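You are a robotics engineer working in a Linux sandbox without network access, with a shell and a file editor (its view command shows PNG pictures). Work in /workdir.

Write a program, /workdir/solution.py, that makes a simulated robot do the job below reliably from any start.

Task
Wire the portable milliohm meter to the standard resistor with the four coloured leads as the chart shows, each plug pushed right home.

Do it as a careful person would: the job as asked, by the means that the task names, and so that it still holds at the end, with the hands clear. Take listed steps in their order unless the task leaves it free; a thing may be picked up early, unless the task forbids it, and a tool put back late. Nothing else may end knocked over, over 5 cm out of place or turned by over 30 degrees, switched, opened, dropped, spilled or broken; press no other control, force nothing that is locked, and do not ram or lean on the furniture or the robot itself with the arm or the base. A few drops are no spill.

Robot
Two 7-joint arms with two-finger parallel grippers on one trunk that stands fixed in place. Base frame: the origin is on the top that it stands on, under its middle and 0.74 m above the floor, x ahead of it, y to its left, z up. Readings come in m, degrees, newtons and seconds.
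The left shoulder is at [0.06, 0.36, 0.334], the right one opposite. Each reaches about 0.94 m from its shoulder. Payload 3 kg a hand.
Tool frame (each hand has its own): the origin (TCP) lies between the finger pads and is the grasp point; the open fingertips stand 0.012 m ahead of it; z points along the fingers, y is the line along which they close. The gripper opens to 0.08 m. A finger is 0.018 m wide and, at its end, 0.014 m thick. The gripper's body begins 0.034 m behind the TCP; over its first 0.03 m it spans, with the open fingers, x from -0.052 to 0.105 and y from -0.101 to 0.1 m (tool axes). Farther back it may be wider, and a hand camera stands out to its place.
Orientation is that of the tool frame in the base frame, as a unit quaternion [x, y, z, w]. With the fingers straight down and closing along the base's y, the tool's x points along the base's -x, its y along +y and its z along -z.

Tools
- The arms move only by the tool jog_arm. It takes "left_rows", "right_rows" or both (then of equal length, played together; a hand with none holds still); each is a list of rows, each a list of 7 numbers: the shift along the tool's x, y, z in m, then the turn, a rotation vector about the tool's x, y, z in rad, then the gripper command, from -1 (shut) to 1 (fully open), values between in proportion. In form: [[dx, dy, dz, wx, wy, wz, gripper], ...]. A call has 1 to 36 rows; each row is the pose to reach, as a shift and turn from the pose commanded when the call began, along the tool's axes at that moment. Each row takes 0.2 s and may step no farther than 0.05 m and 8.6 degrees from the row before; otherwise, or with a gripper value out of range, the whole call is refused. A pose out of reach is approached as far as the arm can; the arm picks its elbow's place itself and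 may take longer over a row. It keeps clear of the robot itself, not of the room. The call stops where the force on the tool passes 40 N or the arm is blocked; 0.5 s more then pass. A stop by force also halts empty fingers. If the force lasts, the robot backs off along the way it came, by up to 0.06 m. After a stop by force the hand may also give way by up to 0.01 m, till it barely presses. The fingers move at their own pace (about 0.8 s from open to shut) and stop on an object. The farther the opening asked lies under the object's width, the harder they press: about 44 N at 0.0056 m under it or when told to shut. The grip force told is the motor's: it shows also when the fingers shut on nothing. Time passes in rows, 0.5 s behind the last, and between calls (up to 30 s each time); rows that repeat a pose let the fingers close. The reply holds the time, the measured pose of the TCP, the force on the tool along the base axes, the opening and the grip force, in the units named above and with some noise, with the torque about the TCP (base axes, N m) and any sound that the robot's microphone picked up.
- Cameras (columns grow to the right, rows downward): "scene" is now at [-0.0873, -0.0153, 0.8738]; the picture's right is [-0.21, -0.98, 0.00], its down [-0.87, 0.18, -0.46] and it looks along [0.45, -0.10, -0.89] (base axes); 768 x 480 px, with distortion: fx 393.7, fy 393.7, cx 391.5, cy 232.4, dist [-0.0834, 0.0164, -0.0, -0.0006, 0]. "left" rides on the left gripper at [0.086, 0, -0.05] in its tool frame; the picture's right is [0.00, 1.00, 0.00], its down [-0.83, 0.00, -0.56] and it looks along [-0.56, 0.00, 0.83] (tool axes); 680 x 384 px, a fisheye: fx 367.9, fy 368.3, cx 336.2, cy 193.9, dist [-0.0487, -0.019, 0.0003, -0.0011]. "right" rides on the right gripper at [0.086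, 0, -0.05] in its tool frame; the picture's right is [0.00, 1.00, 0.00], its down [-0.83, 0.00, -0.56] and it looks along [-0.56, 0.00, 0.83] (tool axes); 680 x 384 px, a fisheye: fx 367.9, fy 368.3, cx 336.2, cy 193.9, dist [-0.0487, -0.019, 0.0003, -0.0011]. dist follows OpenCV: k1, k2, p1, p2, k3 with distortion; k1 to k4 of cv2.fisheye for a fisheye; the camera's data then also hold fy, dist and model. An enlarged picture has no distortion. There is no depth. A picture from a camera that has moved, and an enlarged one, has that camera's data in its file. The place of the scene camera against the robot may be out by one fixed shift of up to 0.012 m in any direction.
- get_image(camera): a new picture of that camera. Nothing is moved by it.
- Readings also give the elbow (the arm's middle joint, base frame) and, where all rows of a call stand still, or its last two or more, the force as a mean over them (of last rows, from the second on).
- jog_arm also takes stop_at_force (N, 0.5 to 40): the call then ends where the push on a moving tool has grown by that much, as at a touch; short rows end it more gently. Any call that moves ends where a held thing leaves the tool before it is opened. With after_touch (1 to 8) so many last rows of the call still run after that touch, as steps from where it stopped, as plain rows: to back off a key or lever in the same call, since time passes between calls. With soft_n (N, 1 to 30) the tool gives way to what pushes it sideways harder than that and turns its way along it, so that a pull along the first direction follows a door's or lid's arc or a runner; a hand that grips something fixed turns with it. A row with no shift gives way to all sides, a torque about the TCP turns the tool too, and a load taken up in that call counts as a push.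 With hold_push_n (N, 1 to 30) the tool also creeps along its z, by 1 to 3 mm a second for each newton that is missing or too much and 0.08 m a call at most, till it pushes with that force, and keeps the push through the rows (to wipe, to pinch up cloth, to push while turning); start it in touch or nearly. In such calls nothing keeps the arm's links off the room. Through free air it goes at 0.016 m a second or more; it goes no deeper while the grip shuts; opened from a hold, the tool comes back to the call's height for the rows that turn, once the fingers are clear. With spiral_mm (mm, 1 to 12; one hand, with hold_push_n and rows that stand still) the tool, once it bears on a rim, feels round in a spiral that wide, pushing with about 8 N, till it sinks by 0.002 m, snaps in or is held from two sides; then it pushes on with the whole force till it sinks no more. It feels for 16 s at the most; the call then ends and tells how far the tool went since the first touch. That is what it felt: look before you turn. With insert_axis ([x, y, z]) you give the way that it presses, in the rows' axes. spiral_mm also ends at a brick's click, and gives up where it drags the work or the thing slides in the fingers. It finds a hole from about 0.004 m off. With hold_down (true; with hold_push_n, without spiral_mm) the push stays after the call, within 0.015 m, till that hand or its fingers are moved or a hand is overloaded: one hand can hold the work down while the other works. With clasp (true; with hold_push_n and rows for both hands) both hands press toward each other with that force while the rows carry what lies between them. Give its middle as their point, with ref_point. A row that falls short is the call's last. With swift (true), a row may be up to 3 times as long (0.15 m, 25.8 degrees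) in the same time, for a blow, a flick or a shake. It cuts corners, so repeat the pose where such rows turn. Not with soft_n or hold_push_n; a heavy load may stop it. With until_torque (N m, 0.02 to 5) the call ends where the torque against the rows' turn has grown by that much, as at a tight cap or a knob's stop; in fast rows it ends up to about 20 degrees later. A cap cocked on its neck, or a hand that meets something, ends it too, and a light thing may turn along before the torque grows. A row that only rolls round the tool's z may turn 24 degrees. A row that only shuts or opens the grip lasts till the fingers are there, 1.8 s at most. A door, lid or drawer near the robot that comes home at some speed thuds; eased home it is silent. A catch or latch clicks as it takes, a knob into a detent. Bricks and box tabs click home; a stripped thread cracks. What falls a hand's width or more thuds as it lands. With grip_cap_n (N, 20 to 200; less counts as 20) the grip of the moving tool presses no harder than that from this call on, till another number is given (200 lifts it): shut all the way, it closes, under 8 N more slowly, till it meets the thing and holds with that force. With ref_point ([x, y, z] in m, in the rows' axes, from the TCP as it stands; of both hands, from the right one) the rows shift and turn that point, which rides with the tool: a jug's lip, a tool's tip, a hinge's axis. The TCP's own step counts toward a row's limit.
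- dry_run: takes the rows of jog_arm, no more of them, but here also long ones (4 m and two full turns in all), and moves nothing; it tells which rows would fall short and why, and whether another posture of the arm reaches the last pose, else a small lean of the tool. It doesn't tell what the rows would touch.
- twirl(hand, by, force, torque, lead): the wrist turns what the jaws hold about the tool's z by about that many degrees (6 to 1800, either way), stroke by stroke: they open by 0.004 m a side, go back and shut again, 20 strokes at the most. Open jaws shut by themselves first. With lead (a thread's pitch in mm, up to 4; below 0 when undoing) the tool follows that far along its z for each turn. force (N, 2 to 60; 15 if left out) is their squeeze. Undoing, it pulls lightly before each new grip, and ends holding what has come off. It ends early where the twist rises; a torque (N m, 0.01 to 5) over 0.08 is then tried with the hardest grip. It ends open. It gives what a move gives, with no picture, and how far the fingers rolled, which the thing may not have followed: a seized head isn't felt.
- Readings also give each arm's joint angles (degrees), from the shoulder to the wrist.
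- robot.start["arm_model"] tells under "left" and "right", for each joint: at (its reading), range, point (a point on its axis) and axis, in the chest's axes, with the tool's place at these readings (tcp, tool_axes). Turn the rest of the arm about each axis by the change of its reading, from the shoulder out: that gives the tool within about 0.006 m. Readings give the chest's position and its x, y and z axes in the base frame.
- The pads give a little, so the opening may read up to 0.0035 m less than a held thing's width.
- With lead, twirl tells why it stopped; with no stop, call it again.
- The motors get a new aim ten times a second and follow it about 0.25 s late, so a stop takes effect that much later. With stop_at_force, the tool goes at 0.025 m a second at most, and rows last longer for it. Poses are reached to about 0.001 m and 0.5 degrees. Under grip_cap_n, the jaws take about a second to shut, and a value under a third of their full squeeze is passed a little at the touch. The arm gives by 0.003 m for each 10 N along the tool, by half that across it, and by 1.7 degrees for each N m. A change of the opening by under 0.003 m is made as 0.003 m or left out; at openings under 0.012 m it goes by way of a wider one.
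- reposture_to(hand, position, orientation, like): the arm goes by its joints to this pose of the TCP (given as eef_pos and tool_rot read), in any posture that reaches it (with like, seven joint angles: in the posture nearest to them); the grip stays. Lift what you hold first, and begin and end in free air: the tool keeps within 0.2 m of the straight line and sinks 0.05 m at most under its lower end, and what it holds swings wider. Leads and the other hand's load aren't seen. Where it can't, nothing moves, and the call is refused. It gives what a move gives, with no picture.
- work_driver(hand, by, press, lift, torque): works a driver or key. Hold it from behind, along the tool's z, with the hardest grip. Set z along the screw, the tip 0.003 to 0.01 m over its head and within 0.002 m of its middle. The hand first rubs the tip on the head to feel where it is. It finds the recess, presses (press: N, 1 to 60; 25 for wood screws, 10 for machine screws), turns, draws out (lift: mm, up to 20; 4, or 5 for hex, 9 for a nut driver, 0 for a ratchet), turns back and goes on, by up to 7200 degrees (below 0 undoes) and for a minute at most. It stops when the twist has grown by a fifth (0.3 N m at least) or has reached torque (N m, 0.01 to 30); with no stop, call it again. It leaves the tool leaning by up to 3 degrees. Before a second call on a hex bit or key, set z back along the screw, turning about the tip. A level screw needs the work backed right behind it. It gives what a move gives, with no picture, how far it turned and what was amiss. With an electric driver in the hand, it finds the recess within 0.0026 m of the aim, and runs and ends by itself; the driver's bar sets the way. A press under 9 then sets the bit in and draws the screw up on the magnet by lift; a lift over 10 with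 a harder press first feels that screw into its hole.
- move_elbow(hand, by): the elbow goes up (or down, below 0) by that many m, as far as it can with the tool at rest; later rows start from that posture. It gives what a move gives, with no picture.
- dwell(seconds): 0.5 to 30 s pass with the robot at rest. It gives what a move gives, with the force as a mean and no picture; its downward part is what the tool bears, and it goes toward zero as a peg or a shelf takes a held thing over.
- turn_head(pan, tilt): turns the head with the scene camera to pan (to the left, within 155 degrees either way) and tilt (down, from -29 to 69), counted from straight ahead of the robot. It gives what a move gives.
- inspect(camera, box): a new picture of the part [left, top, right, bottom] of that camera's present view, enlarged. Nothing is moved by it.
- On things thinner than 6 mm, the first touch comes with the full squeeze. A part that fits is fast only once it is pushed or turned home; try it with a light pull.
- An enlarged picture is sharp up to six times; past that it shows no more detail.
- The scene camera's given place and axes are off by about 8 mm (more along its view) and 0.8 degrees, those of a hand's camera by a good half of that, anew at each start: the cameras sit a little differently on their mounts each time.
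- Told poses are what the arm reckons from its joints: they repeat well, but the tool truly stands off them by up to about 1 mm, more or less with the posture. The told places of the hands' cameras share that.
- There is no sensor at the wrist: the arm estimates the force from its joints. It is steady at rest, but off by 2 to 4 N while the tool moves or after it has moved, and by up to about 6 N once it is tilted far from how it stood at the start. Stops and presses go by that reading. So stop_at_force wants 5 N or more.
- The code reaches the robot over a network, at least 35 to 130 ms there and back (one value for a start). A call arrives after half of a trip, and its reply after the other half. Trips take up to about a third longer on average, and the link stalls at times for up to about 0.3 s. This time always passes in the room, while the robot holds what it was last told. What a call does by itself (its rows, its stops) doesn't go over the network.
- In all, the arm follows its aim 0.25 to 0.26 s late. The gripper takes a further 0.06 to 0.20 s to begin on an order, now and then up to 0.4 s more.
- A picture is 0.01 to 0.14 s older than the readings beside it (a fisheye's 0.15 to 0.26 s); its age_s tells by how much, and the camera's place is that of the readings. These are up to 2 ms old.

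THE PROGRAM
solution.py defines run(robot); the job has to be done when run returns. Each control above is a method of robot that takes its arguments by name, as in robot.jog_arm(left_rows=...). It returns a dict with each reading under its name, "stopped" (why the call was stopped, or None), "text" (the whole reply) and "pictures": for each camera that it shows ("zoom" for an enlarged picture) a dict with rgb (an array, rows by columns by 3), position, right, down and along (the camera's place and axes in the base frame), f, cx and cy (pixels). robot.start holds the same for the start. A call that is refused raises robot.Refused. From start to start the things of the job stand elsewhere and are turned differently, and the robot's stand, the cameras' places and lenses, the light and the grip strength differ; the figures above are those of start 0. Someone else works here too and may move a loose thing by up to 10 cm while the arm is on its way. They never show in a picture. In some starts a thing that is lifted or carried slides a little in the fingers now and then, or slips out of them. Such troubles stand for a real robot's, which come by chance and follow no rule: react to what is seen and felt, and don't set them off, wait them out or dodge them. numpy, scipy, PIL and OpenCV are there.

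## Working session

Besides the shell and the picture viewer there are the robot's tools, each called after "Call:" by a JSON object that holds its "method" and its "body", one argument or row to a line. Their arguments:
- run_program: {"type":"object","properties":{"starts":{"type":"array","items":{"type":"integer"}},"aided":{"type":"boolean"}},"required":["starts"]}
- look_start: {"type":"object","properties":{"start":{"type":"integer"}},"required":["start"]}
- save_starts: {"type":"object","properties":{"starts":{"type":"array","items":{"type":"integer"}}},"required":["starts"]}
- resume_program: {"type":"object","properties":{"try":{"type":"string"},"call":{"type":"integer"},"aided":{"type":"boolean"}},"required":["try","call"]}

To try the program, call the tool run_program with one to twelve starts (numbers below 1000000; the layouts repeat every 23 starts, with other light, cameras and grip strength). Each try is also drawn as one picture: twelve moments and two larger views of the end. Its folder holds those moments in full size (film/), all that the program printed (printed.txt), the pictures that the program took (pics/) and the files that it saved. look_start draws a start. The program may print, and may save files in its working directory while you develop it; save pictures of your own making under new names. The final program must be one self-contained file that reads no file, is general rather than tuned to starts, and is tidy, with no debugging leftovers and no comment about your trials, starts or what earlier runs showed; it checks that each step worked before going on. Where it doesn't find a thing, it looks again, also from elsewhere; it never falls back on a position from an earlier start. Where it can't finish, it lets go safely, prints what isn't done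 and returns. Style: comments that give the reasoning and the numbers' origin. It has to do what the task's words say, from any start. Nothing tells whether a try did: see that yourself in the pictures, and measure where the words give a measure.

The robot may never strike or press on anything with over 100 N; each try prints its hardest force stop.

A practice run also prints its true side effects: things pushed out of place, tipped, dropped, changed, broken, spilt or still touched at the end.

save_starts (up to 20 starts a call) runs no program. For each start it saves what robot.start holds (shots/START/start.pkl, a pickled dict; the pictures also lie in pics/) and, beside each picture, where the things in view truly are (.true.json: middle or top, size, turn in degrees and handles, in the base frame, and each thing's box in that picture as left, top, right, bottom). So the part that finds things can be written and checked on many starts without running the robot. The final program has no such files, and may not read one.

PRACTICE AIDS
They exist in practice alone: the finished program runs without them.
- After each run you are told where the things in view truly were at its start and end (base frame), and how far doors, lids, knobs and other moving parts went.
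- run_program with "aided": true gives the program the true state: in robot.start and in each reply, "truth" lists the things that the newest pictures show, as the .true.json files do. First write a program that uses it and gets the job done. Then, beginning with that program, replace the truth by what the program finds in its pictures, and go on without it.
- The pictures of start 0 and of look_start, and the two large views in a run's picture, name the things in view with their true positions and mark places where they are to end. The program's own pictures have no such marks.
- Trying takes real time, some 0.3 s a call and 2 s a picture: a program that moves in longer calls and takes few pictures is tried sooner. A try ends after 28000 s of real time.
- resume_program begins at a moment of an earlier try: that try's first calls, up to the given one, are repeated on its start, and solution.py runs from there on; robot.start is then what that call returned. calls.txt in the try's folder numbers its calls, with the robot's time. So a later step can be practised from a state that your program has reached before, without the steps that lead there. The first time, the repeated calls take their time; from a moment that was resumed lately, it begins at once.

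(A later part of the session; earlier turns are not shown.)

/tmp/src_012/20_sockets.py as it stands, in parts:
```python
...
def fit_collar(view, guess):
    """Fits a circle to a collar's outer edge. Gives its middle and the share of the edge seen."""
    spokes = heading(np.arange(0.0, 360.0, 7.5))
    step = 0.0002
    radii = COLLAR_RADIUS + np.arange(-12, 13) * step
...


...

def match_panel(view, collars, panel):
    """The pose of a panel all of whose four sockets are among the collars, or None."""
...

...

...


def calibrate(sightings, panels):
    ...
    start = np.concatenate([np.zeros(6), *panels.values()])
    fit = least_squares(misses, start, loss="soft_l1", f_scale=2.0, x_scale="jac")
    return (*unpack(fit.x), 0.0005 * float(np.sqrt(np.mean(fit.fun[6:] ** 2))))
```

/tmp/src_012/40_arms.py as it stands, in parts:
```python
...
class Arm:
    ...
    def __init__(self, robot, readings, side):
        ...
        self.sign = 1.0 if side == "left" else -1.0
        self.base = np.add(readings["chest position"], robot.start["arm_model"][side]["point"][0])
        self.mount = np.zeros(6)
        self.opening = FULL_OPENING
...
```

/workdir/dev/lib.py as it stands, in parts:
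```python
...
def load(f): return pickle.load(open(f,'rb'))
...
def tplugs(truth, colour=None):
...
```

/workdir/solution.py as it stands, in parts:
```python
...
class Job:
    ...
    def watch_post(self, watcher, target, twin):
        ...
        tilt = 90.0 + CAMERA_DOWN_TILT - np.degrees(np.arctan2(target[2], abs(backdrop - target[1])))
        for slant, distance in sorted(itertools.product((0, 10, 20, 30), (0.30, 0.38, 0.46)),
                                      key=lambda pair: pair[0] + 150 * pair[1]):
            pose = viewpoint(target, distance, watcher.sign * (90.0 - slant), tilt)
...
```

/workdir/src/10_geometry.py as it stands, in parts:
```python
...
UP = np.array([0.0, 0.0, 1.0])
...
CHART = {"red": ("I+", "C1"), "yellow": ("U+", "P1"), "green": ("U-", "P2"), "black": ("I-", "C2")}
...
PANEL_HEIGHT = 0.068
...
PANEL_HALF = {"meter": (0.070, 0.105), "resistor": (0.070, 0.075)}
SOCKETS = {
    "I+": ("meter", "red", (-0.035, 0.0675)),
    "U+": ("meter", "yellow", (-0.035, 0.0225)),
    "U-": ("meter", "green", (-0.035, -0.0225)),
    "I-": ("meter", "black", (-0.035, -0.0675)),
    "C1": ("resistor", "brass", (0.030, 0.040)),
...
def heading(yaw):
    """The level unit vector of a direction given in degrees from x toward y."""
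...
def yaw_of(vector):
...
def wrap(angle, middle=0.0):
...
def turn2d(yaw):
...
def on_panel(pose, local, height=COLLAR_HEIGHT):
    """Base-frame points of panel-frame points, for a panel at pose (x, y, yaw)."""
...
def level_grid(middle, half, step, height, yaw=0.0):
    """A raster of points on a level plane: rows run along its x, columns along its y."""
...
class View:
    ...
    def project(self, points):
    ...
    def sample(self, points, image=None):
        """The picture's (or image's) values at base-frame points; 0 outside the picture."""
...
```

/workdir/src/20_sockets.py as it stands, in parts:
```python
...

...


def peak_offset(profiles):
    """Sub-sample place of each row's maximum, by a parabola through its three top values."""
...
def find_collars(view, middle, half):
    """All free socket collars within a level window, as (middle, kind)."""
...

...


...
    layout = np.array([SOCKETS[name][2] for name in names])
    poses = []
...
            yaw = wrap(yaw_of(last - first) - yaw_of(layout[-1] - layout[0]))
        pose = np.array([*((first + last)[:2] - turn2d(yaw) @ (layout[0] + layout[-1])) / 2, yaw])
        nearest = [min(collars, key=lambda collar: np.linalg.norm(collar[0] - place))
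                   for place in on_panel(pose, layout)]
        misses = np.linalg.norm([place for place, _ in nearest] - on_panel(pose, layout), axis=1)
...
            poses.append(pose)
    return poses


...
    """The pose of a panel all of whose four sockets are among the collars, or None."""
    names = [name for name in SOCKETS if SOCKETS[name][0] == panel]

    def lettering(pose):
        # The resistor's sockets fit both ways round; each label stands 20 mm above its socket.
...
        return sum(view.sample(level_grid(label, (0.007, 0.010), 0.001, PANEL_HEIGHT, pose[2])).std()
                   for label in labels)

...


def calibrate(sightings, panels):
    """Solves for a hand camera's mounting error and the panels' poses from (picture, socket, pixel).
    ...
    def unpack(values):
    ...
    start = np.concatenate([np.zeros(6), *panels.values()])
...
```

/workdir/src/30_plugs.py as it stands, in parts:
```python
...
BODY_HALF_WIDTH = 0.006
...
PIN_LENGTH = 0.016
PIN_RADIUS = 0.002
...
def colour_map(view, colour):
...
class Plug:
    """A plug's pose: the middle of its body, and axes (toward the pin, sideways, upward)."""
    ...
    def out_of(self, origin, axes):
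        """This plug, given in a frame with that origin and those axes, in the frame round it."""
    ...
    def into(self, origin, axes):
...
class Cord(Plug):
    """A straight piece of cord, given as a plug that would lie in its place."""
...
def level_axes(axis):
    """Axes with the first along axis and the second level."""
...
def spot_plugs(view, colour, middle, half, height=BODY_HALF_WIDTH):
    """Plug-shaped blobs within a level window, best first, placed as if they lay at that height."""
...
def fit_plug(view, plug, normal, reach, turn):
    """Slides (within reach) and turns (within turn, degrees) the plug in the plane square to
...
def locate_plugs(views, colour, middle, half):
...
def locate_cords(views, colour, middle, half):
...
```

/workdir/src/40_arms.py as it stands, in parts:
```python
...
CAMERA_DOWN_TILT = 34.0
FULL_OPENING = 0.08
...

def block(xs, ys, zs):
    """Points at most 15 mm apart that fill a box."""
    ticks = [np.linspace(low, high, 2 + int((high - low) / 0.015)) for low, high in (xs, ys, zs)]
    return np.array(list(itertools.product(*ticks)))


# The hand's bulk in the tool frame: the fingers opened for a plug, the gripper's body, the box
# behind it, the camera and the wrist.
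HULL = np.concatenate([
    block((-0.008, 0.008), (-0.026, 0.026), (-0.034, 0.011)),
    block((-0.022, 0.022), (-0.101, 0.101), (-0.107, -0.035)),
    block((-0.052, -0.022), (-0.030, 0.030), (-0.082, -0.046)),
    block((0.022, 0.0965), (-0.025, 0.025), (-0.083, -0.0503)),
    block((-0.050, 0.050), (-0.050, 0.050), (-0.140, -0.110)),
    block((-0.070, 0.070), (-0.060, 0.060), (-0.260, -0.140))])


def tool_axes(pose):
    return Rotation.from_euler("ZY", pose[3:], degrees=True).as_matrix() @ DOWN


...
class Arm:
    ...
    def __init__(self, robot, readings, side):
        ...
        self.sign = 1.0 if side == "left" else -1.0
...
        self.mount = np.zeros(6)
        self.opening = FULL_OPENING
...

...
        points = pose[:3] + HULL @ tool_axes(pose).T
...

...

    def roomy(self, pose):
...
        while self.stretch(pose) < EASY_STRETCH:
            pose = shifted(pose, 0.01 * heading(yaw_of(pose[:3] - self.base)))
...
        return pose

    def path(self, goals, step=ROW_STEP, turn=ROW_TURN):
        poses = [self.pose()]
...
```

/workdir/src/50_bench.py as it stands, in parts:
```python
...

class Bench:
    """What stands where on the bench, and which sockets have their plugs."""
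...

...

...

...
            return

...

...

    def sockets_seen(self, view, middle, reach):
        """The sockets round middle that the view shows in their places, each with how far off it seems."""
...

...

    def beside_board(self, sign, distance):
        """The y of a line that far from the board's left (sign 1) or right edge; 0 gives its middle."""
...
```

View /tmp/m.png

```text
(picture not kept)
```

```bash
cd /workdir; cp -r src /tmp/src_012; python3 - <<'E'
# ---- sockets
p='src/20_sockets.py'; s=open(p).read()
a=s.index('def match_panel'); b=s.index('def calibrate')
s=s[:a]+'''def is_bare(view, place):
    """Whether the collar at place shows neither plug nor cord: it is of one colour all round, and
    so is the panel next to it. Shadows come to 0.18 at most, a black plug on brass to 0.36."""
    radii = np.add.outer((0.007, 0.0115), (-0.0006, 0.0, 0.0006))
    rings = np.log(view.sample(place + np.multiply.outer(radii, SPOKES)).mean(1) + 15.0)
    odd = rings - np.median(rings, 1, keepdims=True)
    shade = odd.mean(2, keepdims=True)
    return np.sum(np.hypot(np.linalg.norm(odd - shade, axis=2), 0.5 * shade[..., 0]) > 0.25) < 3


def panel_poses(collars, names, yaw=0.0):
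    """All poses of a panel that put these of its sockets on collars. A single one leaves the yaw as given."""
    layout = np.array([SOCKETS[name][2] for name in names])
    poses = []
    for (first, _), (last, _) in itertools.product(collars, repeat=2):
        if len(names) > 1:
            yaw = wrap(yaw_of(last - first) - yaw_of(layout[-1] - layout[0]))
        pose = np.array([*((first + last)[:2] - turn2d(yaw) @ (layout[0] + layout[-1])) / 2, yaw])
        nearest = [min(collars, key=lambda collar: np.linalg.norm(collar[0] - place))
                   for place in on_panel(pose, layout)]
        misses = np.linalg.norm([place for place, _ in nearest] - on_panel(pose, layout), axis=1)
        # Glare may bleach the colour of one collar in four.
        alike = np.mean([kind == SOCKETS[name][1] for (_, kind), name in zip(nearest, names)])
        if misses.max() < 0.005 and alike >= 0.75:
            poses.append(pose)
    return poses


def find_panel(view, collars, panel):
    """The pose of a panel all of whose four sockets are among the collars, or None."""
    names = [name for name in SOCKETS if SOCKETS[name][0] == panel]

    def lettering(pose):
        # The resistor's sockets fit both ways round; each label stands 20 mm above its socket.
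        labels = on_panel(pose, np.add([SOCKETS[name][2] for name in names], (0.020, 0.0)))
        return sum(view.sample(level_grid(label, (0.007, 0.010), 0.001, PANEL_HEIGHT, pose[2])).std()
                   for label in labels)

    return max(panel_poses(collars, names), key=lettering, default=None)


'''+s[b:]
s=s.replace("    spokes = heading(np.arange(0.0, 360.0, 7.5))\n","").replace("spokes","SPOKES")
s=s.replace("def peak_offset","SPOKES = heading(np.arange(0.0, 360.0, 7.5))\n\n\ndef peak_offset")
s=s.replace('''    fit = least_squares(misses, start, loss="soft_l1", f_scale=2.0, x_scale="jac")
    return (*unpack(fit.x), 0.0005 * float(np.sqrt(np.mean(fit.fun[6:] ** 2))))''','''    return unpack(least_squares(misses, start, loss="soft_l1", f_scale=2.0, x_scale="jac").x)''')
open(p,'w').write(s)

# ---- arms
p='src/40_arms.py'; s=open(p).read()
s=s.replace('''

def tool_axes(pose):''','''

def block(xs, ys, zs):
    """Points at most 15 mm apart that fill a box."""
    ticks = [np.linspace(low, high, 2 + int((high - low) / 0.015)) for low, high in (xs, ys, zs)]
    return np.array(list(itertools.product(*ticks)))


# The hand's bulk in the tool frame: the fingers opened for a plug, the gripper's body, the box
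# behind it, the camera and the wrist.
HULL = np.concatenate([
    block((-0.008, 0.008), (-0.026, 0.026), (-0.034, 0.011)),
    block((-0.022, 0.022), (-0.101, 0.101), (-0.107, -0.035)),
    block((-0.052, -0.022), (-0.030, 0.030), (-0.082, -0.046)),
    block((0.022, 0.0965), (-0.025, 0.025), (-0.083, -0.0503)),
    block((-0.050, 0.050), (-0.050, 0.050), (-0.140, -0.110)),
    block((-0.070, 0.070), (-0.060, 0.060), (-0.260, -0.140))])


def tool_axes(pose):''',1)
s=s.replace('''        self.base = np.add(readings["chest position"], robot.start["arm_model"][side]["point"][0])
''','''        chest = np.array(readings["chest position"])
        bases = {hand: chest + robot.start["arm_model"][hand]["point"][0] for hand in ("left", "right")}
        self.base = bases[side]
        # What of the robot stands on the bench: the arms' feet and the head's mast, with their radii.
        self.columns = [(bases["left"], 0.09), (bases["right"], 0.09), (chest, 0.05)]
''')
a=s.index('    def roomy'); b=s.index('    def path')
s=s[:a]+'''    def is_cramped(self, pose):
        """Whether the hand would meet one of the columns. From 0.2 m up, the shoulders jut out."""
        points = pose[:3] + HULL @ tool_axes(pose).T
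        return any(np.any(np.hypot(*(points - place).T[:2]) < radius + 0.05 * (points[:, 2] > 0.2))
                   for place, radius in self.columns)

    def can_take(self, pose):
        return LEAST_STRETCH < self.stretch(pose) < MOST_STRETCH and not self.is_cramped(pose)

    def roomy(self, pose):
        """That pose, moved until the elbow is well off its stop and the hand clear of the robot."""
        while self.stretch(pose) < EASY_STRETCH:
            pose = shifted(pose, 0.01 * heading(yaw_of(pose[:3] - self.base)))
        while self.is_cramped(pose):
            pose = shifted(pose, (0.01, 0.0, 0.0))
        return pose

'''+s[b:]
open(p,'w').write(s)

# ---- bench
p='src/50_bench.py'; s=open(p).read()
a=s.index('def block'); b=s.index('class Bench')
s=s[:a]+s[b:]
s=s.replace('''    def sockets_seen(''','''    def middle(self):
        return np.mean([self.socket(name) for name in SOCKETS], 0)

    def free(self, names):
        return [name for name in names if name not in self.seated]

    def follow(self, view, panel):
        """Takes over a panel's new pose, if the view shows its free sockets more than 2.5 mm off."""
        names = self.free(name for name in SOCKETS if SOCKETS[name][0] == panel)
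        if not names:
            return

        def shift(pose):
            return max(np.linalg.norm(on_panel(pose, SOCKETS[name][2]) - self.socket(name)) for name in names)

        before = self.panels[panel]
        collars = [collar for collar in find_collars(view, before, (0.15, 0.19)) if is_bare(view, collar[0])]
        pose = min(panel_poses(collars, names, before[2]), key=shift, default=before)
        if shift(pose) > 0.0025:
            self.panels[panel] = pose

    def sockets_seen(''')
s=s.replace('''    def beside_board(''','''    def bare_sockets(self, view, panel):
        return {name for name, offset in self.sockets_seen(view, self.panels[panel], 0.1).items()
                if is_bare(view, self.socket(name) + offset)}

    def beside_board(''')
open(p,'w').write(s)
E
cat > src/55_grasps.py <<'E'


# ---------------------------------------------------------------------------- grasps

# A plug lying flat is taken near its rear, with the hand leaning over its cord. It then points
# 40 degrees off the fingers, and stands upright once the hand leans that much the other way. With
# more tilt the gripper would meet the bench, with much less its camera would later meet the panel.
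BEST_TILT, LEAST_TILT = 50.0, 43.0
GRASP_BACK = 0.011
GRASP_OPENING = 0.024
# Closing fingers turn a plug into line; from further askew, they also squeeze it toward their tips.
MOST_SKEW = 12.0
# Where the pads bear on a held plug (tool frame); it turns about this point when it slips.
PAD_CONTACT = np.array([-0.004, 0.0, 0.007])


class Grasp:
    """A way for an arm to take a lying plug: with that tilt, and turned by that much from leaning
    over the cord. Those that do not fit a socket serve to move the plug to a better place."""

    def __init__(self, arm, turn=0.0, tilt=BEST_TILT):
        self.arm, self.turn, self.tilt = arm, turn, tilt
        self.skew = wrap(2.0 * turn) / 2.0
        self.fits_socket = abs(turn) <= MOST_SKEW and tilt >= LEAST_TILT
        self.opening = GRASP_OPENING + 0.0006 * max(abs(self.skew) - MOST_SKEW, 0.0)

    def pose(self, plug):
        place = plug.middle - GRASP_BACK * self.fits_socket * plug.axis
        # The fingers' lowest corner (12 mm ahead of the TCP, 9 mm aside) stays 1 mm off the top.
        place[2] += heading(self.tilt) @ (0.012, 0.009, 0.0) + 0.001 - BODY_HALF_WIDTH
        return np.array([*place, self.arm.easy_yaw(place, yaw_of(-plug.axis) + self.turn), self.tilt])

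    def is_open(self, bench, plug, margin, loose=()):
        """Whether the hand can come down on the plug in this way."""
        pose = self.pose(plug)
        return (self.arm.can_take(shifted(pose, 0.04 * UP))
                and bench.clearance(pose, margin + (self.opening - GRASP_OPENING) / 2, loose) > 0.001)

    def cost(self, plug):
        """Lowest for a straight grasp that fits a socket, well within the arm's reach."""
        stretch = self.arm.stretch(shifted(self.pose(plug), 0.04 * UP))
        detour = (BEST_TILT - self.tilt) / 5 if self.fits_socket else 3.5 + self.tilt / 50 + abs(wrap(self.turn)) / 360
        return detour + abs(self.skew) / 10 + 30 * max(0.26 - stretch, 0.0) + 10 * max(stretch - 0.5, 0.0)

    def holding(self, colour):
        """The plug in the tool frame, as it lies in the fingers once they have turned it into line."""
        lying = Plug(colour, np.zeros(3), np.eye(3))
        pose = self.pose(lying)
        pose[3] -= self.skew
        return lying.into(pose[:3], tool_axes(pose))


def all_grasps(arms):
    return [Grasp(arm, flip + skew, tilt) for arm, flip, skew, tilt in itertools.product(
        arms, (0.0, 180.0), (0.0, -MOST_SKEW, MOST_SKEW, -25.0, 25.0, -40.0, 40.0), (BEST_TILT, LEAST_TILT, 25.0, 0.0))]


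def pitch_of(held):
    """The angle between a held plug and the fingers."""
    return float(np.degrees(np.arctan2(held.axis[0], held.axis[2])))


def turned_in_hand(held, angle):
    turn = Rotation.from_euler("y", angle, degrees=True).as_matrix()
    return held.out_of(PAD_CONTACT - turn @ PAD_CONTACT, turn)
E
cat > src/60_job.py <<'E'


# ---------------------------------------------------------------------------- the job

# The hand works from behind a socket, so the resistor's front row (yellow, green) comes first.
ORDER = ("yellow", "green", "black", "red")
MOST_SETBACKS = 8
# Where the pin is tried, from the aim: a socket draws it in from about 1 mm off.
HOPS = 0.0013 * np.array([(0, 0, 0), (0, 1, 0), (0, -1, 0), (-1, 0, 0), (1, 0, 0)])
# A plug takes up to about 25 N.
PUSH_FORCE = 30.0


class Job:
    def __init__(self, robot):
        readings = dict(robot.start)
        self.arms = [Arm(robot, readings, side) for side in ("left", "right")]
        self.troubles = (Setback, robot.Refused)
        self.bench = None
        self.sides = {}
        self.surveys = {}
        self.failed_grasps = []
        self.in_hand = None
        self.setbacks = dict.fromkeys(ORDER, 0)

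    def other(self, arm):
        return self.arms[arm is self.arms[0]]

    def nearest_arm(self, place):
        return self.arms[int(place[1] < self.bench.beside_board(0, 0.0))]

    def rest(self, arm):
        """Takes an arm out to its own side, where it leaves the other the whole board."""
        pose = np.array([*(arm.base + 0.36 * heading(arm.sign * 65.0)), arm.sign * 65.0, 20.0])
        if not arm.is_at(pose):
            arm.swing(pose)

    # ------------------------------------------------------------------------ the kit

    def prepare(self):
        for arm in self.arms:
            # The hands start as low as the chart's top, and a swing may dip by 5 cm.
            arm.move(shifted(arm.pose(), max(0.35 - arm.pose()[2], 0.0) * UP))
            self.rest(arm)
        found = [self.calibrate(arm) for arm in self.arms]
        self.bench = Bench({name: (found[0][name] + found[1][name]) / 2 for name in PANEL_HALF})

    def find_kit(self, arm):
        """Searches the part of the bench that both arms reach."""
        for x, y in ((0.32, -0.10), (0.28, -0.22), (0.36, 0.05), (0.45, -0.10), (0.30, 0.20)):
            arm.swing(viewpoint([x, y, PANEL_HEIGHT], 0.33, 0.0, CAMERA_DOWN_TILT))
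            view = arm.look()
            collars = find_collars(view, (x, y), (0.18, 0.36))
            panels = {name: find_panel(view, collars, name) for name in PANEL_HALF}
            if all(pose is not None for pose in panels.values()):
                return view, Bench(panels)
        raise Setback("the meter and the resistor were not found")

    def calibrate(self, arm):
        """Finds the error of an arm's camera, and gives the panels' poses as that arm sees them."""
        view, bench = self.find_kit(arm)
        middle = bench.middle()
        views = [view]
        for pose in (viewpoint(middle, 0.24, -90.0 * arm.sign, 10.0),
                     viewpoint(middle, 0.20, -180.0 * arm.sign, 0.0),
                     np.array([*(middle + (0.06, 0.0, 0.13)), -180.0 * arm.sign, -39.0])):
            if arm.reaches(arm.roomy(pose)):
                arm.move(arm.roomy(pose))
                views.append(arm.look())
        bench.travel(arm, shifted(arm.pose(), 0.12 * UP))
        self.rest(arm)
        sightings = []
        for view in views:
            pairs = [(name, view.project(place)) for place, _ in find_collars(view, middle, (0.09, 0.22))
                     for name in SOCKETS if np.linalg.norm(place - bench.socket(name)) < 0.021]
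            if pairs:
                sightings.append((view.picture, *zip(*pairs)))
        arm.mount, panels = calibrate(sightings, bench.panels)
        return panels

    def check_kit(self, arm, wanted):
        """Looks the panels over for one that has moved and for plugs that have come out. Gives those
        of the wanted sockets that a cord lies on: one that only arches over shows in a single view."""
        self.rest(self.other(arm))
        arm.opening = FULL_OPENING
        covered = set(wanted)
        for yaw, tilt in ((0.0, 44.0), (-40.0 * arm.sign, 12.0)):
            arm.swing(arm.roomy(viewpoint(self.bench.middle(), 0.33, yaw, tilt)))
            for panel, pose in self.bench.panels.items():
                view = arm.look(on_panel(pose, (0.0, 0.0)), 0.17)
                self.bench.follow(view, panel)
                bare = self.bench.bare_sockets(view, panel)
                self.bench.seated -= bare
                covered -= bare
            if not covered:
                break
        return covered

    def sweep(self, name, attempt):
        """Rakes the cords off a socket with shut fingers, if it can over the panel's front edge.
        A cord under a plug would keep it from going home."""
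        socket = self.bench.socket(name)
        front = self.bench.panels[SOCKETS[name][0]][2] + 180.0
        arm = self.nearest_arm(socket)
        strokes = []
        for way in front + np.array([0.0, 180.0, 90.0, -90.0]):
            # The gripper's length lies along the stroke, so that it passes between the plugs.
            yaw = min((arm.easy_yaw(socket, way + turn) for turn in (-90.0, 90.0)),
                      key=lambda yaw: abs(yaw + 45.0 * arm.sign))
            stroke = [np.array([*(socket + travel * heading(way) + 0.013 * UP), yaw, 0.0])
                      for travel in (-0.032, 0.01, 0.05)]
            if all(arm.can_take(pose) and self.bench.clearance(pose, 0.0) > 0.0 for pose in stroke):
                strokes.append(stroke)
        if not strokes:
            return
        start, _, end = strokes[attempt % len(strokes)]
        self.rest(self.other(arm))
        arm.opening = 0.0
        self.bench.travel(arm, start)
        arm.move(shifted(start, 0.045 * UP))
        arm.feel(start, 6.0)
        arm.feel(shifted(end, (arm.pose()[2] - start[2]) * UP), 10.0)
        self.bench.travel(arm, shifted(arm.pose(), 0.2 * UP))

    # ------------------------------------------------------------------------ taking up a plug

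    def survey(self, sign, x):
        """Three views of the bench to the left of the board (sign 1), to its right, or of the kit (0)."""
        arm = self.arms[sign < 0]
        middle = np.array([x, self.bench.beside_board(sign, 0.2), 0.0])
        self.rest(self.other(arm))
        arm.opening = FULL_OPENING
        poses = [arm.roomy(viewpoint(middle + shift, 0.42, 0.0, tilt))
                 for shift, tilt in (((0.05, 0.0, 0.0), 52.0), ((0.0, 0.07, 0.0), 42.0), ((0.0, -0.07, 0.0), 42.0))]
        arm.swing(poses[0])
        views = []
        for pose in poses:
            arm.move(pose)
            views.append(arm.look())
        self.surveys[sign] = views
        return views, middle

    def is_loose(self, plug):
        """Tells a loose plug from one in its socket, and from marks on the panels' walls. One that
        lies on a known top is set to that top's height, which is surer than the measured one."""
        lying = self.bench.height(plug.middle) + BODY_HALF_WIDTH
        if abs(plug.middle[2] - lying) < 0.0105:
            plug.middle[2] = lying
        return plug.middle[2] >= lying and all(np.linalg.norm((plug.middle - self.bench.socket(name))[:2]) > 0.025
                                               for name in self.bench.seated)

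    def grasp_options(self, targets, loose):
        """The ways to take one of these plugs or cords, as (cost, target, grasp), best first."""
        options = []
        for target, grasp in itertools.product(targets, all_grasps(self.arms)):
            is_cord = isinstance(target, Cord)
            if is_cord and (grasp.tilt or grasp.skew):
                continue
            if grasp.is_open(self.bench, target, 0.003, [plug for plug in loose if plug is not target]):
                failures = sum(2 + 2 * (grasp.tilt == tried.tilt) for place, tried in self.failed_grasps
                               if np.linalg.norm(place - target.middle) < 0.02)
                # The hand turns inward with a plug, which winds the inner one's cord round the fingers.
                inner = not is_cord and any(grasp.arm.sign * (other.middle - target.middle) @ target.axes[:, 1] < 0
                                            for other in loose if other.colour == target.colour)
                options.append((grasp.cost(target) + 8 * (1 - target.score) + failures + inner + 11 * is_cord,
                                target, grasp))
        return sorted(options, key=lambda option: option[0])

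    def approach(self, colour):
        """Searches the bench for a lead's loose end and brings a hand over it, or failing that over its cord."""
        areas = sorted(itertools.product((1, -1, 0), (0.31, 0.42, 0.22)),
                       key=lambda area: (area[1] != 0.31, area[0] != self.sides.get(colour)))
        options = []
        for sign, x in areas:
            views, middle = self.survey(sign, x)
            loose = [plug for any_colour in CHART for plug in locate_plugs(views, any_colour, middle, (0.28, 0.33))
                     if self.is_loose(plug)]
            self.sides.update({plug.colour: sign for plug in loose if plug.score > 0.6})
            targets = [plug for plug in loose if plug.colour == colour]
            cords = locate_cords(views, colour, middle, (0.28, 0.33))
            options = sorted(options + self.grasp_options(targets + cords, loose), key=lambda option: option[0])
            if any(plug.score > 0.6 for plug in targets) and options:
                break
        for _, target, grasp in options[:8]:
            arm, pose = grasp.arm, grasp.pose(target)
            self.rest(self.other(arm))
            arm.opening = grasp.opening + 0.006
            self.bench.travel(arm, pose)
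            if arm.reaches(shifted(pose, 0.04 * UP), pose):
                arm.move(shifted(pose, 0.04 * UP))
                return target, grasp
        raise Setback(f"the {colour} lead could not be reached")

    def look_closely(self, arm, plug):
        view = arm.look(plug.middle, 0.05)
        for near in spot_plugs(view, plug.colour, plug.middle, (0.04, 0.04), plug.middle[2]):
            if np.linalg.norm(near.middle - plug.middle) < 0.015 and near.axis @ plug.axis > 0.9:
                return fit_plug(view, near, UP, 0.005, 12.0)
        raise Setback(f"the {plug.colour} plug is not where it was seen")

    def take(self, target, grasp):
        arm = grasp.arm
        self.failed_grasps.append((target.middle, grasp))
        pose = grasp.pose(target if isinstance(target, Cord) else self.look_closely(arm, target))
        arm.opening = grasp.opening
        arm.move(shifted(pose, 0.018 * UP))
        arm.feel(pose, 8.0)
        # Fingers that stand on a cord stop 3 mm short, and still take the plug.
        if arm.pose()[2] > pose[2] + (0.0035 if grasp.fits_socket else 0.007):
            raise Setback(f"something is in the way at the {target.colour} lead")
        if not target.PINCHED[0] < arm.grip(0.0) < target.PINCHED[1]:
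            arm.grip(GRASP_OPENING)
            raise Setback(f"the fingers did not close on the {target.colour} lead alone")
        self.failed_grasps.pop()
        self.in_hand = target, grasp

    def parking_places(self, target):
        """Where the held end of a lead could lie in the open, its cord running straight toward its
        socket. Places that a hand can take it from and that are free of other leads come first."""
        sockets = CHART[target.colour]
        seated = self.bench.seated.intersection(sockets)
        anchor = min((self.bench.socket(name) * (1, 1, 0) for name in seated or sockets),
                     key=lambda socket: np.linalg.norm(socket - target.middle))
        # A cord is 0.49 m long. Of a piece of it, only as much is known to be free as lay stretched out.
        reach = np.linalg.norm(target.middle - anchor) + 0.06 if seated and isinstance(target, Cord) else 0.36
        places = [Plug(target.colour, anchor + min(distance, reach) * heading(sign * bearing) + BODY_HALF_WIDTH * UP,
                       level_axes(heading(sign * bearing)))
                  for bearing, distance, sign in itertools.product((70.0, 85.0, 55.0, 100.0), (0.32, 0.28, 0.36), (1, -1))]

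        def drawback(place):
            arm = self.nearest_arm(place.middle)
            patch = level_grid(place.middle, (0.04, 0.03), 0.002, PIN_RADIUS, yaw_of(place.axis))
            clutter = sum(view.sample(patch, colour_map(view, colour)).mean()
                          for view in self.surveys.get(arm.sign, ()) for colour in CHART if colour != target.colour)
            return not Grasp(arm).is_open(self.bench, place, 0.02), round(clutter / 0.05)

        return sorted(places, key=drawback)

    def lay_down(self):
        target, grasp = self.in_hand
        arm = grasp.arm
        straight = Grasp(arm, grasp.turn - grasp.skew, grasp.tilt)
        self.rest(self.other(arm))
        for place in self.parking_places(target):
            pose = shifted(straight.pose(place), 0.003 * UP)
            if straight.is_open(self.bench, place, 0.01):
                self.bench.travel(arm, pose)
                if arm.reaches(pose):
                    arm.move(shifted(pose, 0.02 * UP))
                    arm.feel(pose, 6.0)
                    break
        self.let_go(arm)

    def let_go(self, arm):
        """Opens the fingers, draws them back along their length, and lifts the hand."""
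        self.in_hand = None
        arm.grip(0.022)
        pose = arm.pose()
        back = shifted(pose, -0.04 * tool_axes(pose)[:, 2])
        arm.move(back, self.bench.aloft(arm, shifted(back, 0.15 * UP)))

    def pick(self, colour):
        """Takes a plug so that it fits a socket; one that lies badly for that is moved first."""
        for _ in range(4):
            target, grasp = self.approach(colour)
            self.take(target, grasp)
            if grasp.fits_socket:
                return grasp.arm, grasp.holding(colour)
            self.lay_down()
        raise Setback(f"the {colour} plug does not come to lie where it can be taken")

    # ------------------------------------------------------------------------ plugging in

    def way_to(self, arm, name, twin, end):
        """The poses by way of which a plug is carried, so that its cord falls where it does no harm."""
        socket, other = self.bench.socket(name), self.bench.socket(twin)
        yaw = arm.easy_yaw(socket, 180.0)
        if twin in self.bench.seated:
            # High behind the first plug, the cord comes off the panels and cannot wind round the
            # fingers. Coming down in front of the board then leaves the slack there.
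            front = self.bench.kit[0] - 0.14
            return [np.array([other[0] + 0.05, other[1], 0.39, yaw, -40.0]),
                    np.array([front, 0.75 * other[1] + 0.25 * socket[1], 0.35, yaw, -40.0]),
                    np.array([front, 0.3 * other[1] + 0.7 * socket[1], TRAVEL_HEIGHT, yaw, -40.0]), end]
        # The first plug draws the second away from the arm's foot, into the open beside the board.
        y = self.bench.beside_board(self.nearest_arm(socket).sign, 0.2)
        return [np.array([0.53, y, 0.34, 0.4 * yaw, 0.0]),
                np.array([socket[0] + 0.08, 0.7 * y + 0.3 * socket[1], TRAVEL_HEIGHT, 0.9 * yaw, -40.0])]

    def watch_post(self, watcher, target, twin):
        """From where the idle hand sees a plug at target from the side, against the plain bench and
        not in line with its twin."""
        backdrop = self.bench.beside_board(-watcher.sign, 0.24)
        tilt = 90.0 + CAMERA_DOWN_TILT - np.degrees(np.arctan2(target[2], abs(backdrop - target[1])))
        for distance, slant in itertools.product((0.30, 0.38, 0.46), (0, 10, 20, 30)):
            pose = viewpoint(target, distance, watcher.sign * (90.0 - slant), tilt)
            if (watcher.stretch(pose) > 0.27 and self.bench.clearance(pose, 0.02) > 0.03
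                    and abs((twin - target) @ tool_axes(pose)[:, 1]) > 0.02):
                break
        return pose

    def take_aim(self, arm, held, name):
        """Measures how the plug now sits in the fingers, and where its socket is. Gives both, or
        None if either is hidden. Each camera is trusted across its line of sight only."""
        pose = arm.pose()
        axes = tool_axes(pose)
        watcher = self.other(arm)
        socket = self.bench.socket(name)
        own = self.bench.sockets_seen(arm.look(socket, 0.035), socket, 0.03)
        view = watcher.look(socket + [(0.0, 0.05, 0.0), (0.0, -0.05, 0.0), (0.05, 0.0, 0.0)], 0.025)
        across = self.bench.sockets_seen(view, socket, 0.13)
        guess = turned_in_hand(held, 5.0).out_of(pose[:3], axes)
        view = watcher.look(guess.middle, 0.04)
        if across:
            # The watcher sees the plug as far off as it sees the nearest socket.
            view.origin -= across[min(across, key=lambda other: np.linalg.norm(self.bench.socket(other) - socket))]
        seen = fit_plug(view, guess, axes[:, 1], 0.008, 25.0).into(pose[:3], axes)
        # A free outline scores 0.45 to 0.6.
        if seen.score < 0.41 or name not in {**own, **across}:
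            return None
        return seen, socket + (own.get(name, np.zeros(3)) @ axes[:, 1]) * axes[:, 1]

    def enter(self, arm, held, name, shown):
        """Sets the pin into the socket's mouth. Gives the hand's pose with the plug right home."""
        yaw = arm.easy_yaw(shown[:3], self.bench.panels[SOCKETS[name][0]][2] + 180.0)
        for hop in HOPS:
            arm.move(shown)
            aim = self.take_aim(arm, held, name)
            if aim is None:
                # A turn to and fro swings the cord out of the line of sight.
                self.bench.travel(arm, shown + (-0.03, 0.0, 0.12, -30.0 * arm.sign, 0.0), shown)
                arm.move(shifted(shown, (0.0, 0.015, 0.0)))
                aim = self.take_aim(arm, held, name)
            if aim is None:
                raise Setback(f"the {held.colour} plug or socket {name} cannot be seen")
            held, socket = aim
            # Past 51 degrees the hand's camera would meet the panel; a socket rights a plug by 6 more.
            if not 22.0 < pitch_of(held) < 57.0:
                raise Setback(f"the {held.colour} plug has turned too far in the fingers")
            home = pose_with(held.tip, socket + hop - (PIN_LENGTH + 0.0004) * UP, yaw, -min(pitch_of(held), 51.0))
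            arm.move(shifted(home, 0.05 * UP), shifted(home, 0.021 * UP), step=0.012)
            arm.heard_snap = False
            # On the rim the pin stops 16 mm short of home, in the mouth 10 mm.
            arm.feel(shifted(home, 0.009 * UP), 6.0, 0.0015)
            if arm.pose()[2] < home[2] + 0.013:
                return home
        raise Setback(f"the {held.colour} plug did not find socket {name}")

    def press(self, arm):
        """Pushes straight down until the hand sinks no more, then takes most of the load off."""
        downward = (-UP @ tool_axes(arm.pose())).tolist()
        for _ in range(4):
            before = arm.pose()[2]
            arm.jog(np.zeros((6, 6)), hold_push_n=PUSH_FORCE, insert_axis=downward)
            if before - arm.pose()[2] < 0.0004:
                break
        # Leaning as it does, the arm gives by about 0.2 mm for each newton.
        arm.jog(arm.rows([shifted(arm.pose(), 0.00021 * max(arm.reading("contact_force")[2] - 3.0, 0.0) * UP)]))

    def push_home(self, arm, name, home):
        if not arm.feel(shifted(home, -0.003 * UP), 12.0, 0.002) and not arm.heard_snap:
            raise Setback(f"the plug gave way in the fingers at socket {name}")
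        self.press(arm)
        for _ in range(2):
            if not arm.heard_snap:
                # Let go, the plug rights itself in the socket; a new grip then pushes it straight.
                arm.grip(0.02)
                arm.move(pose_with(Grasp(arm).holding(None).tip, self.bench.socket(name) - 0.013 * UP, home[3], -40.0),
                         step=0.003)
                arm.grip(0.0)
                self.press(arm)
        if not arm.heard_snap:
            raise Setback(f"the plug does not go home in socket {name}")

    def connect(self, colour):
        """Puts one more plug of that lead into its socket."""
        arm = self.arms[self.sides.get(colour, 1) < 0]
        for attempt in range(3):
            covered = self.check_kit(arm, self.bench.free(CHART[colour]))
            if not covered:
                break
            self.sweep(covered.pop(), attempt)
        arm, held = self.pick(colour)
        name, twin = sorted(CHART[colour], key=lambda name: (
            name in self.bench.seated, abs(self.bench.socket(name)[1] - arm.pose()[1])))
        watcher = self.other(arm)
        stage = self.bench.socket(name) + 0.085 * UP
        post = self.watch_post(watcher, stage, self.bench.socket(twin))
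        shown = pose_with(held.middle, stage, arm.easy_yaw(stage, post[3] + 90.0 * watcher.sign), -pitch_of(held))
        self.bench.travel(arm, *self.way_to(arm, name, twin, shown))
        arm.move(shown)
        watcher.opening = FULL_OPENING
        watcher.swing(watcher.roomy(shifted(post, 0.08 * UP)))
        watcher.move(post)
        self.push_home(arm, name, self.enter(arm, held, name, shown))
        self.bench.seated.add(name)
        self.let_go(arm)
        self.bench.travel(watcher, shifted(post, 0.08 * UP))

    # ------------------------------------------------------------------------ seeing it through

    def attempt(self, step, *arguments):
        """Runs a step and tells whether it worked."""
        try:
            step(*arguments)
        except self.troubles as trouble:
            print(f"Setback: {trouble}")
            return False
        return True

    def lift(self, arm):
        arm.move(shifted(arm.pose(), 0.025 * UP), step=0.005)
        self.bench.travel(arm, shifted(arm.pose(), max(0.28 - arm.pose()[2], 0.0) * UP))

    def clear_hands(self):
        """After a setback: lifts both hands, and lays down what one of them still holds."""
        for arm in self.arms:
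            if arm.reading("width") < Cord.PINCHED[0]:
                arm.opening = GRASP_OPENING
            self.attempt(self.lift, arm)
        if self.in_hand:
            arm = self.in_hand[1].arm
            if arm.opening == 0.0 and not self.attempt(self.lay_down):
                self.attempt(self.let_go, arm)
            self.in_hand = None

    def unfinished(self):
        return [colour for colour in ORDER if self.bench is None or self.bench.free(CHART[colour])]

    def wire(self):
        while True:
            colours = [colour for colour in self.unfinished() if self.setbacks[colour] < MOST_SETBACKS]
            if not colours:
                return
            if not self.attempt(self.connect, colours[0]):
                self.setbacks[colours[0]] += 1
                self.clear_hands()
            if not self.unfinished():
                self.attempt(self.check_kit, self.arms[0], ())


def run(robot):
    job = Job(robot)
    if job.attempt(job.prepare) or job.attempt(job.prepare):
        job.wire()
    for arm in job.arms:
        job.attempt(job.rest, arm)
    for colour in job.unfinished():
        print("Not done: the {} lead does not join {} and {}.".format(colour, *CHART[colour]))
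E
python3 - <<'E'
p='/workdir/src/60_job.py'; s=open(p).read()
s=s.replace('''        for distance, slant in itertools.product((0.30, 0.38, 0.46), (0, 10, 20, 30)):''','''        for slant, distance in sorted(itertools.product((0, 10, 20, 30), (0.30, 0.38, 0.46)),
                                      key=lambda pair: pair[0] + 150 * pair[1]):''')
open(p,'w').write(s)
E
cat > dev/t9.py <<'E'
from lib import *
import json,types
seen=set()
for s in range(23):
    T=[]
    for c in ('scene','left','right'):
        for t in json.load(open(f'/workdir/shots/{s}/pics/000_{c}.true.json'))['things']:
            if not any(u['name']==t['name'] and u['centre']==t['centre'] for u in T): T.append(t)
    b=[t['centre'][:2] for t in T if 'kit board' in t['name']]
    if not b: print(s,'no board'); continue
    m=np.array([b[0][0]-0.055,b[0][1]+0.09,0])
    job=Job(types.SimpleNamespace(start=load(f'/workdir/shots/{s}/start.pkl'),Refused=KeyError))
    job.bench=B=Bench({'meter':m,'resistor':m+[0,-0.21,0]})
    P=tplugs(T); t0=time.time()
    P=[Plug(p.colour,p.t['centre']-0.008*a,level_axes(a),1.0) for p in P for a in [p.axis*(-1 if p.axis[0]>0 else 1)]]
    out=[]
    for c in CHART:
        o=job.grasp_options([p for p in P if p.colour==c],P)
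        out.append(f"{c[0]}:{len(o)} "+(f"{o[0][0]:.1f} {o[0][2].arm.side[0]} {o[0][2].turn:.0f} {o[0][2].tilt:.0f}" if o else 'NONE' if any(p.colour==c for p in P) else '-'))
    print(s,m[:2],' | '.join(out),'%.1f'%(time.time()-t0))
    if tuple(m.round(3)) not in seen and len(sys.argv)>1:
        seen.add(tuple(m.round(3)))
        for c,a,n,tw in (('yellow',0,'P1','U+'),('green',1,'U-','P2'),('black',1,'I-','C2'),('red',0,'C1','I+')):
            arm=job.arms[a]; w=job.other(arm); B.seated={tw}
            way=job.way_to(arm,n,tw,np.array([*B.socket(n),-180*arm.sign,-40]))
            pk=job.parking_places(Plug(c,[0.3,0.4*arm.sign,0],np.eye(3)))
            print('    ',c,[tuple((B.aloft(arm,p)[:3]*100).round().astype(int).tolist()) for p in way],'park',pk[0].middle[:2].round(2),sum(Grasp(job.nearest_arm(p.middle)).is_open(B,p,0.02) for p in pk),'posts',[(int(p[3]),w.is_cramped(p)) for x,y in ((tw,n),(n,tw)) for p in [job.watch_post(w,B.socket(x)+0.085*UP,B.socket(y))]], 'cramped',[arm.is_cramped(np.array([*(B.socket(x)+[0.008,0,0.097]),-180*arm.sign,-40])) for x in (tw,n)])
h=Grasp(job.arms[0],12).holding('red'); print(h.middle,h.axes,pitch_of(h))
E
cd dev; python3 t9.py 1
```

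```text
0 [0.317 0.05 ] r:57 0.0 l 0 50 | y:66 0.0 l 0 50 | g:17 0.0 r 0 50 | b:9 0.6 r 0 50 0.3
     yellow [(33, 7, 39), (18, 2, 35), (18, -6, 21), (29, -12, 21)] park [0.39 0.37] 3 posts [(-70, False), (-80, False)] cramped [False, False]
     green [(34, -20, 39), (18, -14, 35), (18, -4, 21), (28, 3, 21)] park [ 0.4 -0.5] 6 posts [(80, False), (80, False)] cramped [False, False]
     black [(40, -20, 39), (18, -15, 35), (18, -7, 21), (28, -2, 21)] park [ 0.46 -0.5 ] 12 posts [(90, False), (80, False)] cramped [False, False]
     red [(33, 12, 39), (18, 6, 35), (18, -5, 21), (35, -12, 21)] park [0.39 0.42] 6 posts [(-70, False), (-90, False)] cramped [False, False]
1 no board
2 [0.317 0.05 ] r:21 0.0 l 0 50 | y:3 2.3 l 0 43 | g:57 0.0 r 0 50 | b:0 - 0.1
3 no board
4 [ 0.317 -0.05 ] r:33 0.0 l 0 50 | y:21 0.7 r 0 50 | g:88 0.0 r 0 50 | b:18 1.0 r 0 50 0.3
     yellow [(33, -3, 39), (18, -8, 35), (18, -16, 21), (29, -22, 21)] park [0.39 0.27] 6 posts [(-80, False), (-80, False)] cramped [False, False]
     green [(34, -30, 39), (20, -24, 35), (19, -12, 21), (28, -7, 21)] park [ 0.4 -0.6] 9 posts [(80, False), (80, False)] cramped [False, False]
     black [(40, -30, 39), (20, -25, 35), (20, -14, 21), (28, -12, 21)] park [ 0.46 -0.6 ] 12 posts [(90, False), (80, False)] cramped [False, False]
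     red [(33, 2, 39), (18, -4, 35), (18, -15, 21), (35, -22, 21)] park [0.39 0.32] 10 posts [(-70, False), (-90, False)] cramped [False, False]
5 [ 0.267 -0.1  ] r:80 0.0 l 0 50 | y:3 7.2 r -25 43 | g:59 0.0 r 0 50 | b:28 1.0 r 0 50 0.3
     yellow [(28, -8, 39), (13, -13, 35), (19, -21, 21), (24, -27, 21)] park [0.34 0.22] 6 posts [(-80, True), (-80, False)] cramped [False, False]
     green [(29, -35, 39), (20, -26, 35), (17, -9, 21), (23, -12, 21)] park [ 0.35 -0.65] 8 posts [(80, False), (70, False)] cramped [False, False]
     black [(35, -35, 39), (21, -27, 35), (18, -11, 21), (23, -17, 21)] park [ 0.41 -0.65] 12 posts [(90, False), (70, False)] cramped [False, False]
     red [(28, -3, 39), (13, -9, 35), (19, -20, 21), (30, -27, 21)] park [0.34 0.27] 10 posts [(-70, False), (-90, False)] cramped [False, False]
6 [0.317 0.   ] r:22 0.2 l 0 50 | y:44 0.0 l 0 50 | g:67 0.0 r 0 50 | b:24 0.0 r 0 50 0.3
     yellow [(33, 2, 39), (18, -3, 35), (18, -11, 21), (29, -17, 21)] park [0.39 0.32] 5 posts [(-80, False), (-80, False)] cramped [False, False]
     green [(34, -25, 39), (19, -19, 35), (18, -9, 21), (28, -2, 21)] park [ 0.4  -0.55] 7 posts [(80, False), (80, False)] cramped [False, False]
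     black [(40, -25, 39), (19, -20, 35), (18, -11, 21), (28, -7, 21)] park [ 0.46 -0.55] 12 posts [(90, False), (80, False)] cramped [False, False]
     red [(33, 7, 39), (18, 1, 35), (18, -10, 21), (35, -17, 21)] park [0.39 0.37] 8 posts [(-70, False), (-90, False)] cramped [False, False]
7 [ 0.267 -0.1  ] r:6 1.3 r -12 50 | y:49 0.0 l 0 50 | g:83 0.0 r 0 50 | b:32 0.0 r 0 50 0.3
8 no board
9 no board
10 no board
11 [0.317 0.05 ] r:29 0.0 l 0 50 | y:20 0.0 l 0 50 | g:69 0.0 r 0 50 | b:10 0.3 r 0 50 0.2
12 no board
13 no board
14 no board
15 [0.317 0.   ] r:17 0.5 l 0 50 | y:28 0.0 l 0 50 | g:30 0.0 r 0 50 | b:33 0.0 r 0 50 0.2
16 no board
17 no board
18 no board
19 [ 0.267 -0.1  ] r:60 0.0 l 0 50 | y:34 0.0 r 0 50 | g:72 0.0 r 0 50 | b:30 0.0 r 0 50 0.4
20 [0.317 0.05 ] r:37 0.0 l 0 50 | y:28 0.0 l 0 50 | g:0 - | b:28 0.0 r 0 50 0.2
21 [ 0.267 -0.1  ] r:34 0.7 l 0 50 | y:11 0.0 r 0 50 | g:55 0.0 r 0 50 | b:36 0.0 r 0 50 0.3
22 [0.317 0.05 ] r:19 0.0 l 0 50 | y:28 0.0 l 0 50 | g:60 0.0 r 0 50 | b:36 0.0 r 0 50 0.3
[-0.0003  0.      0.0146] [[ 0.6428  0.      0.766 ]
 [ 0.     -1.      0.    ]
 [ 0.766   0.     -0.6428]] 40.0
```

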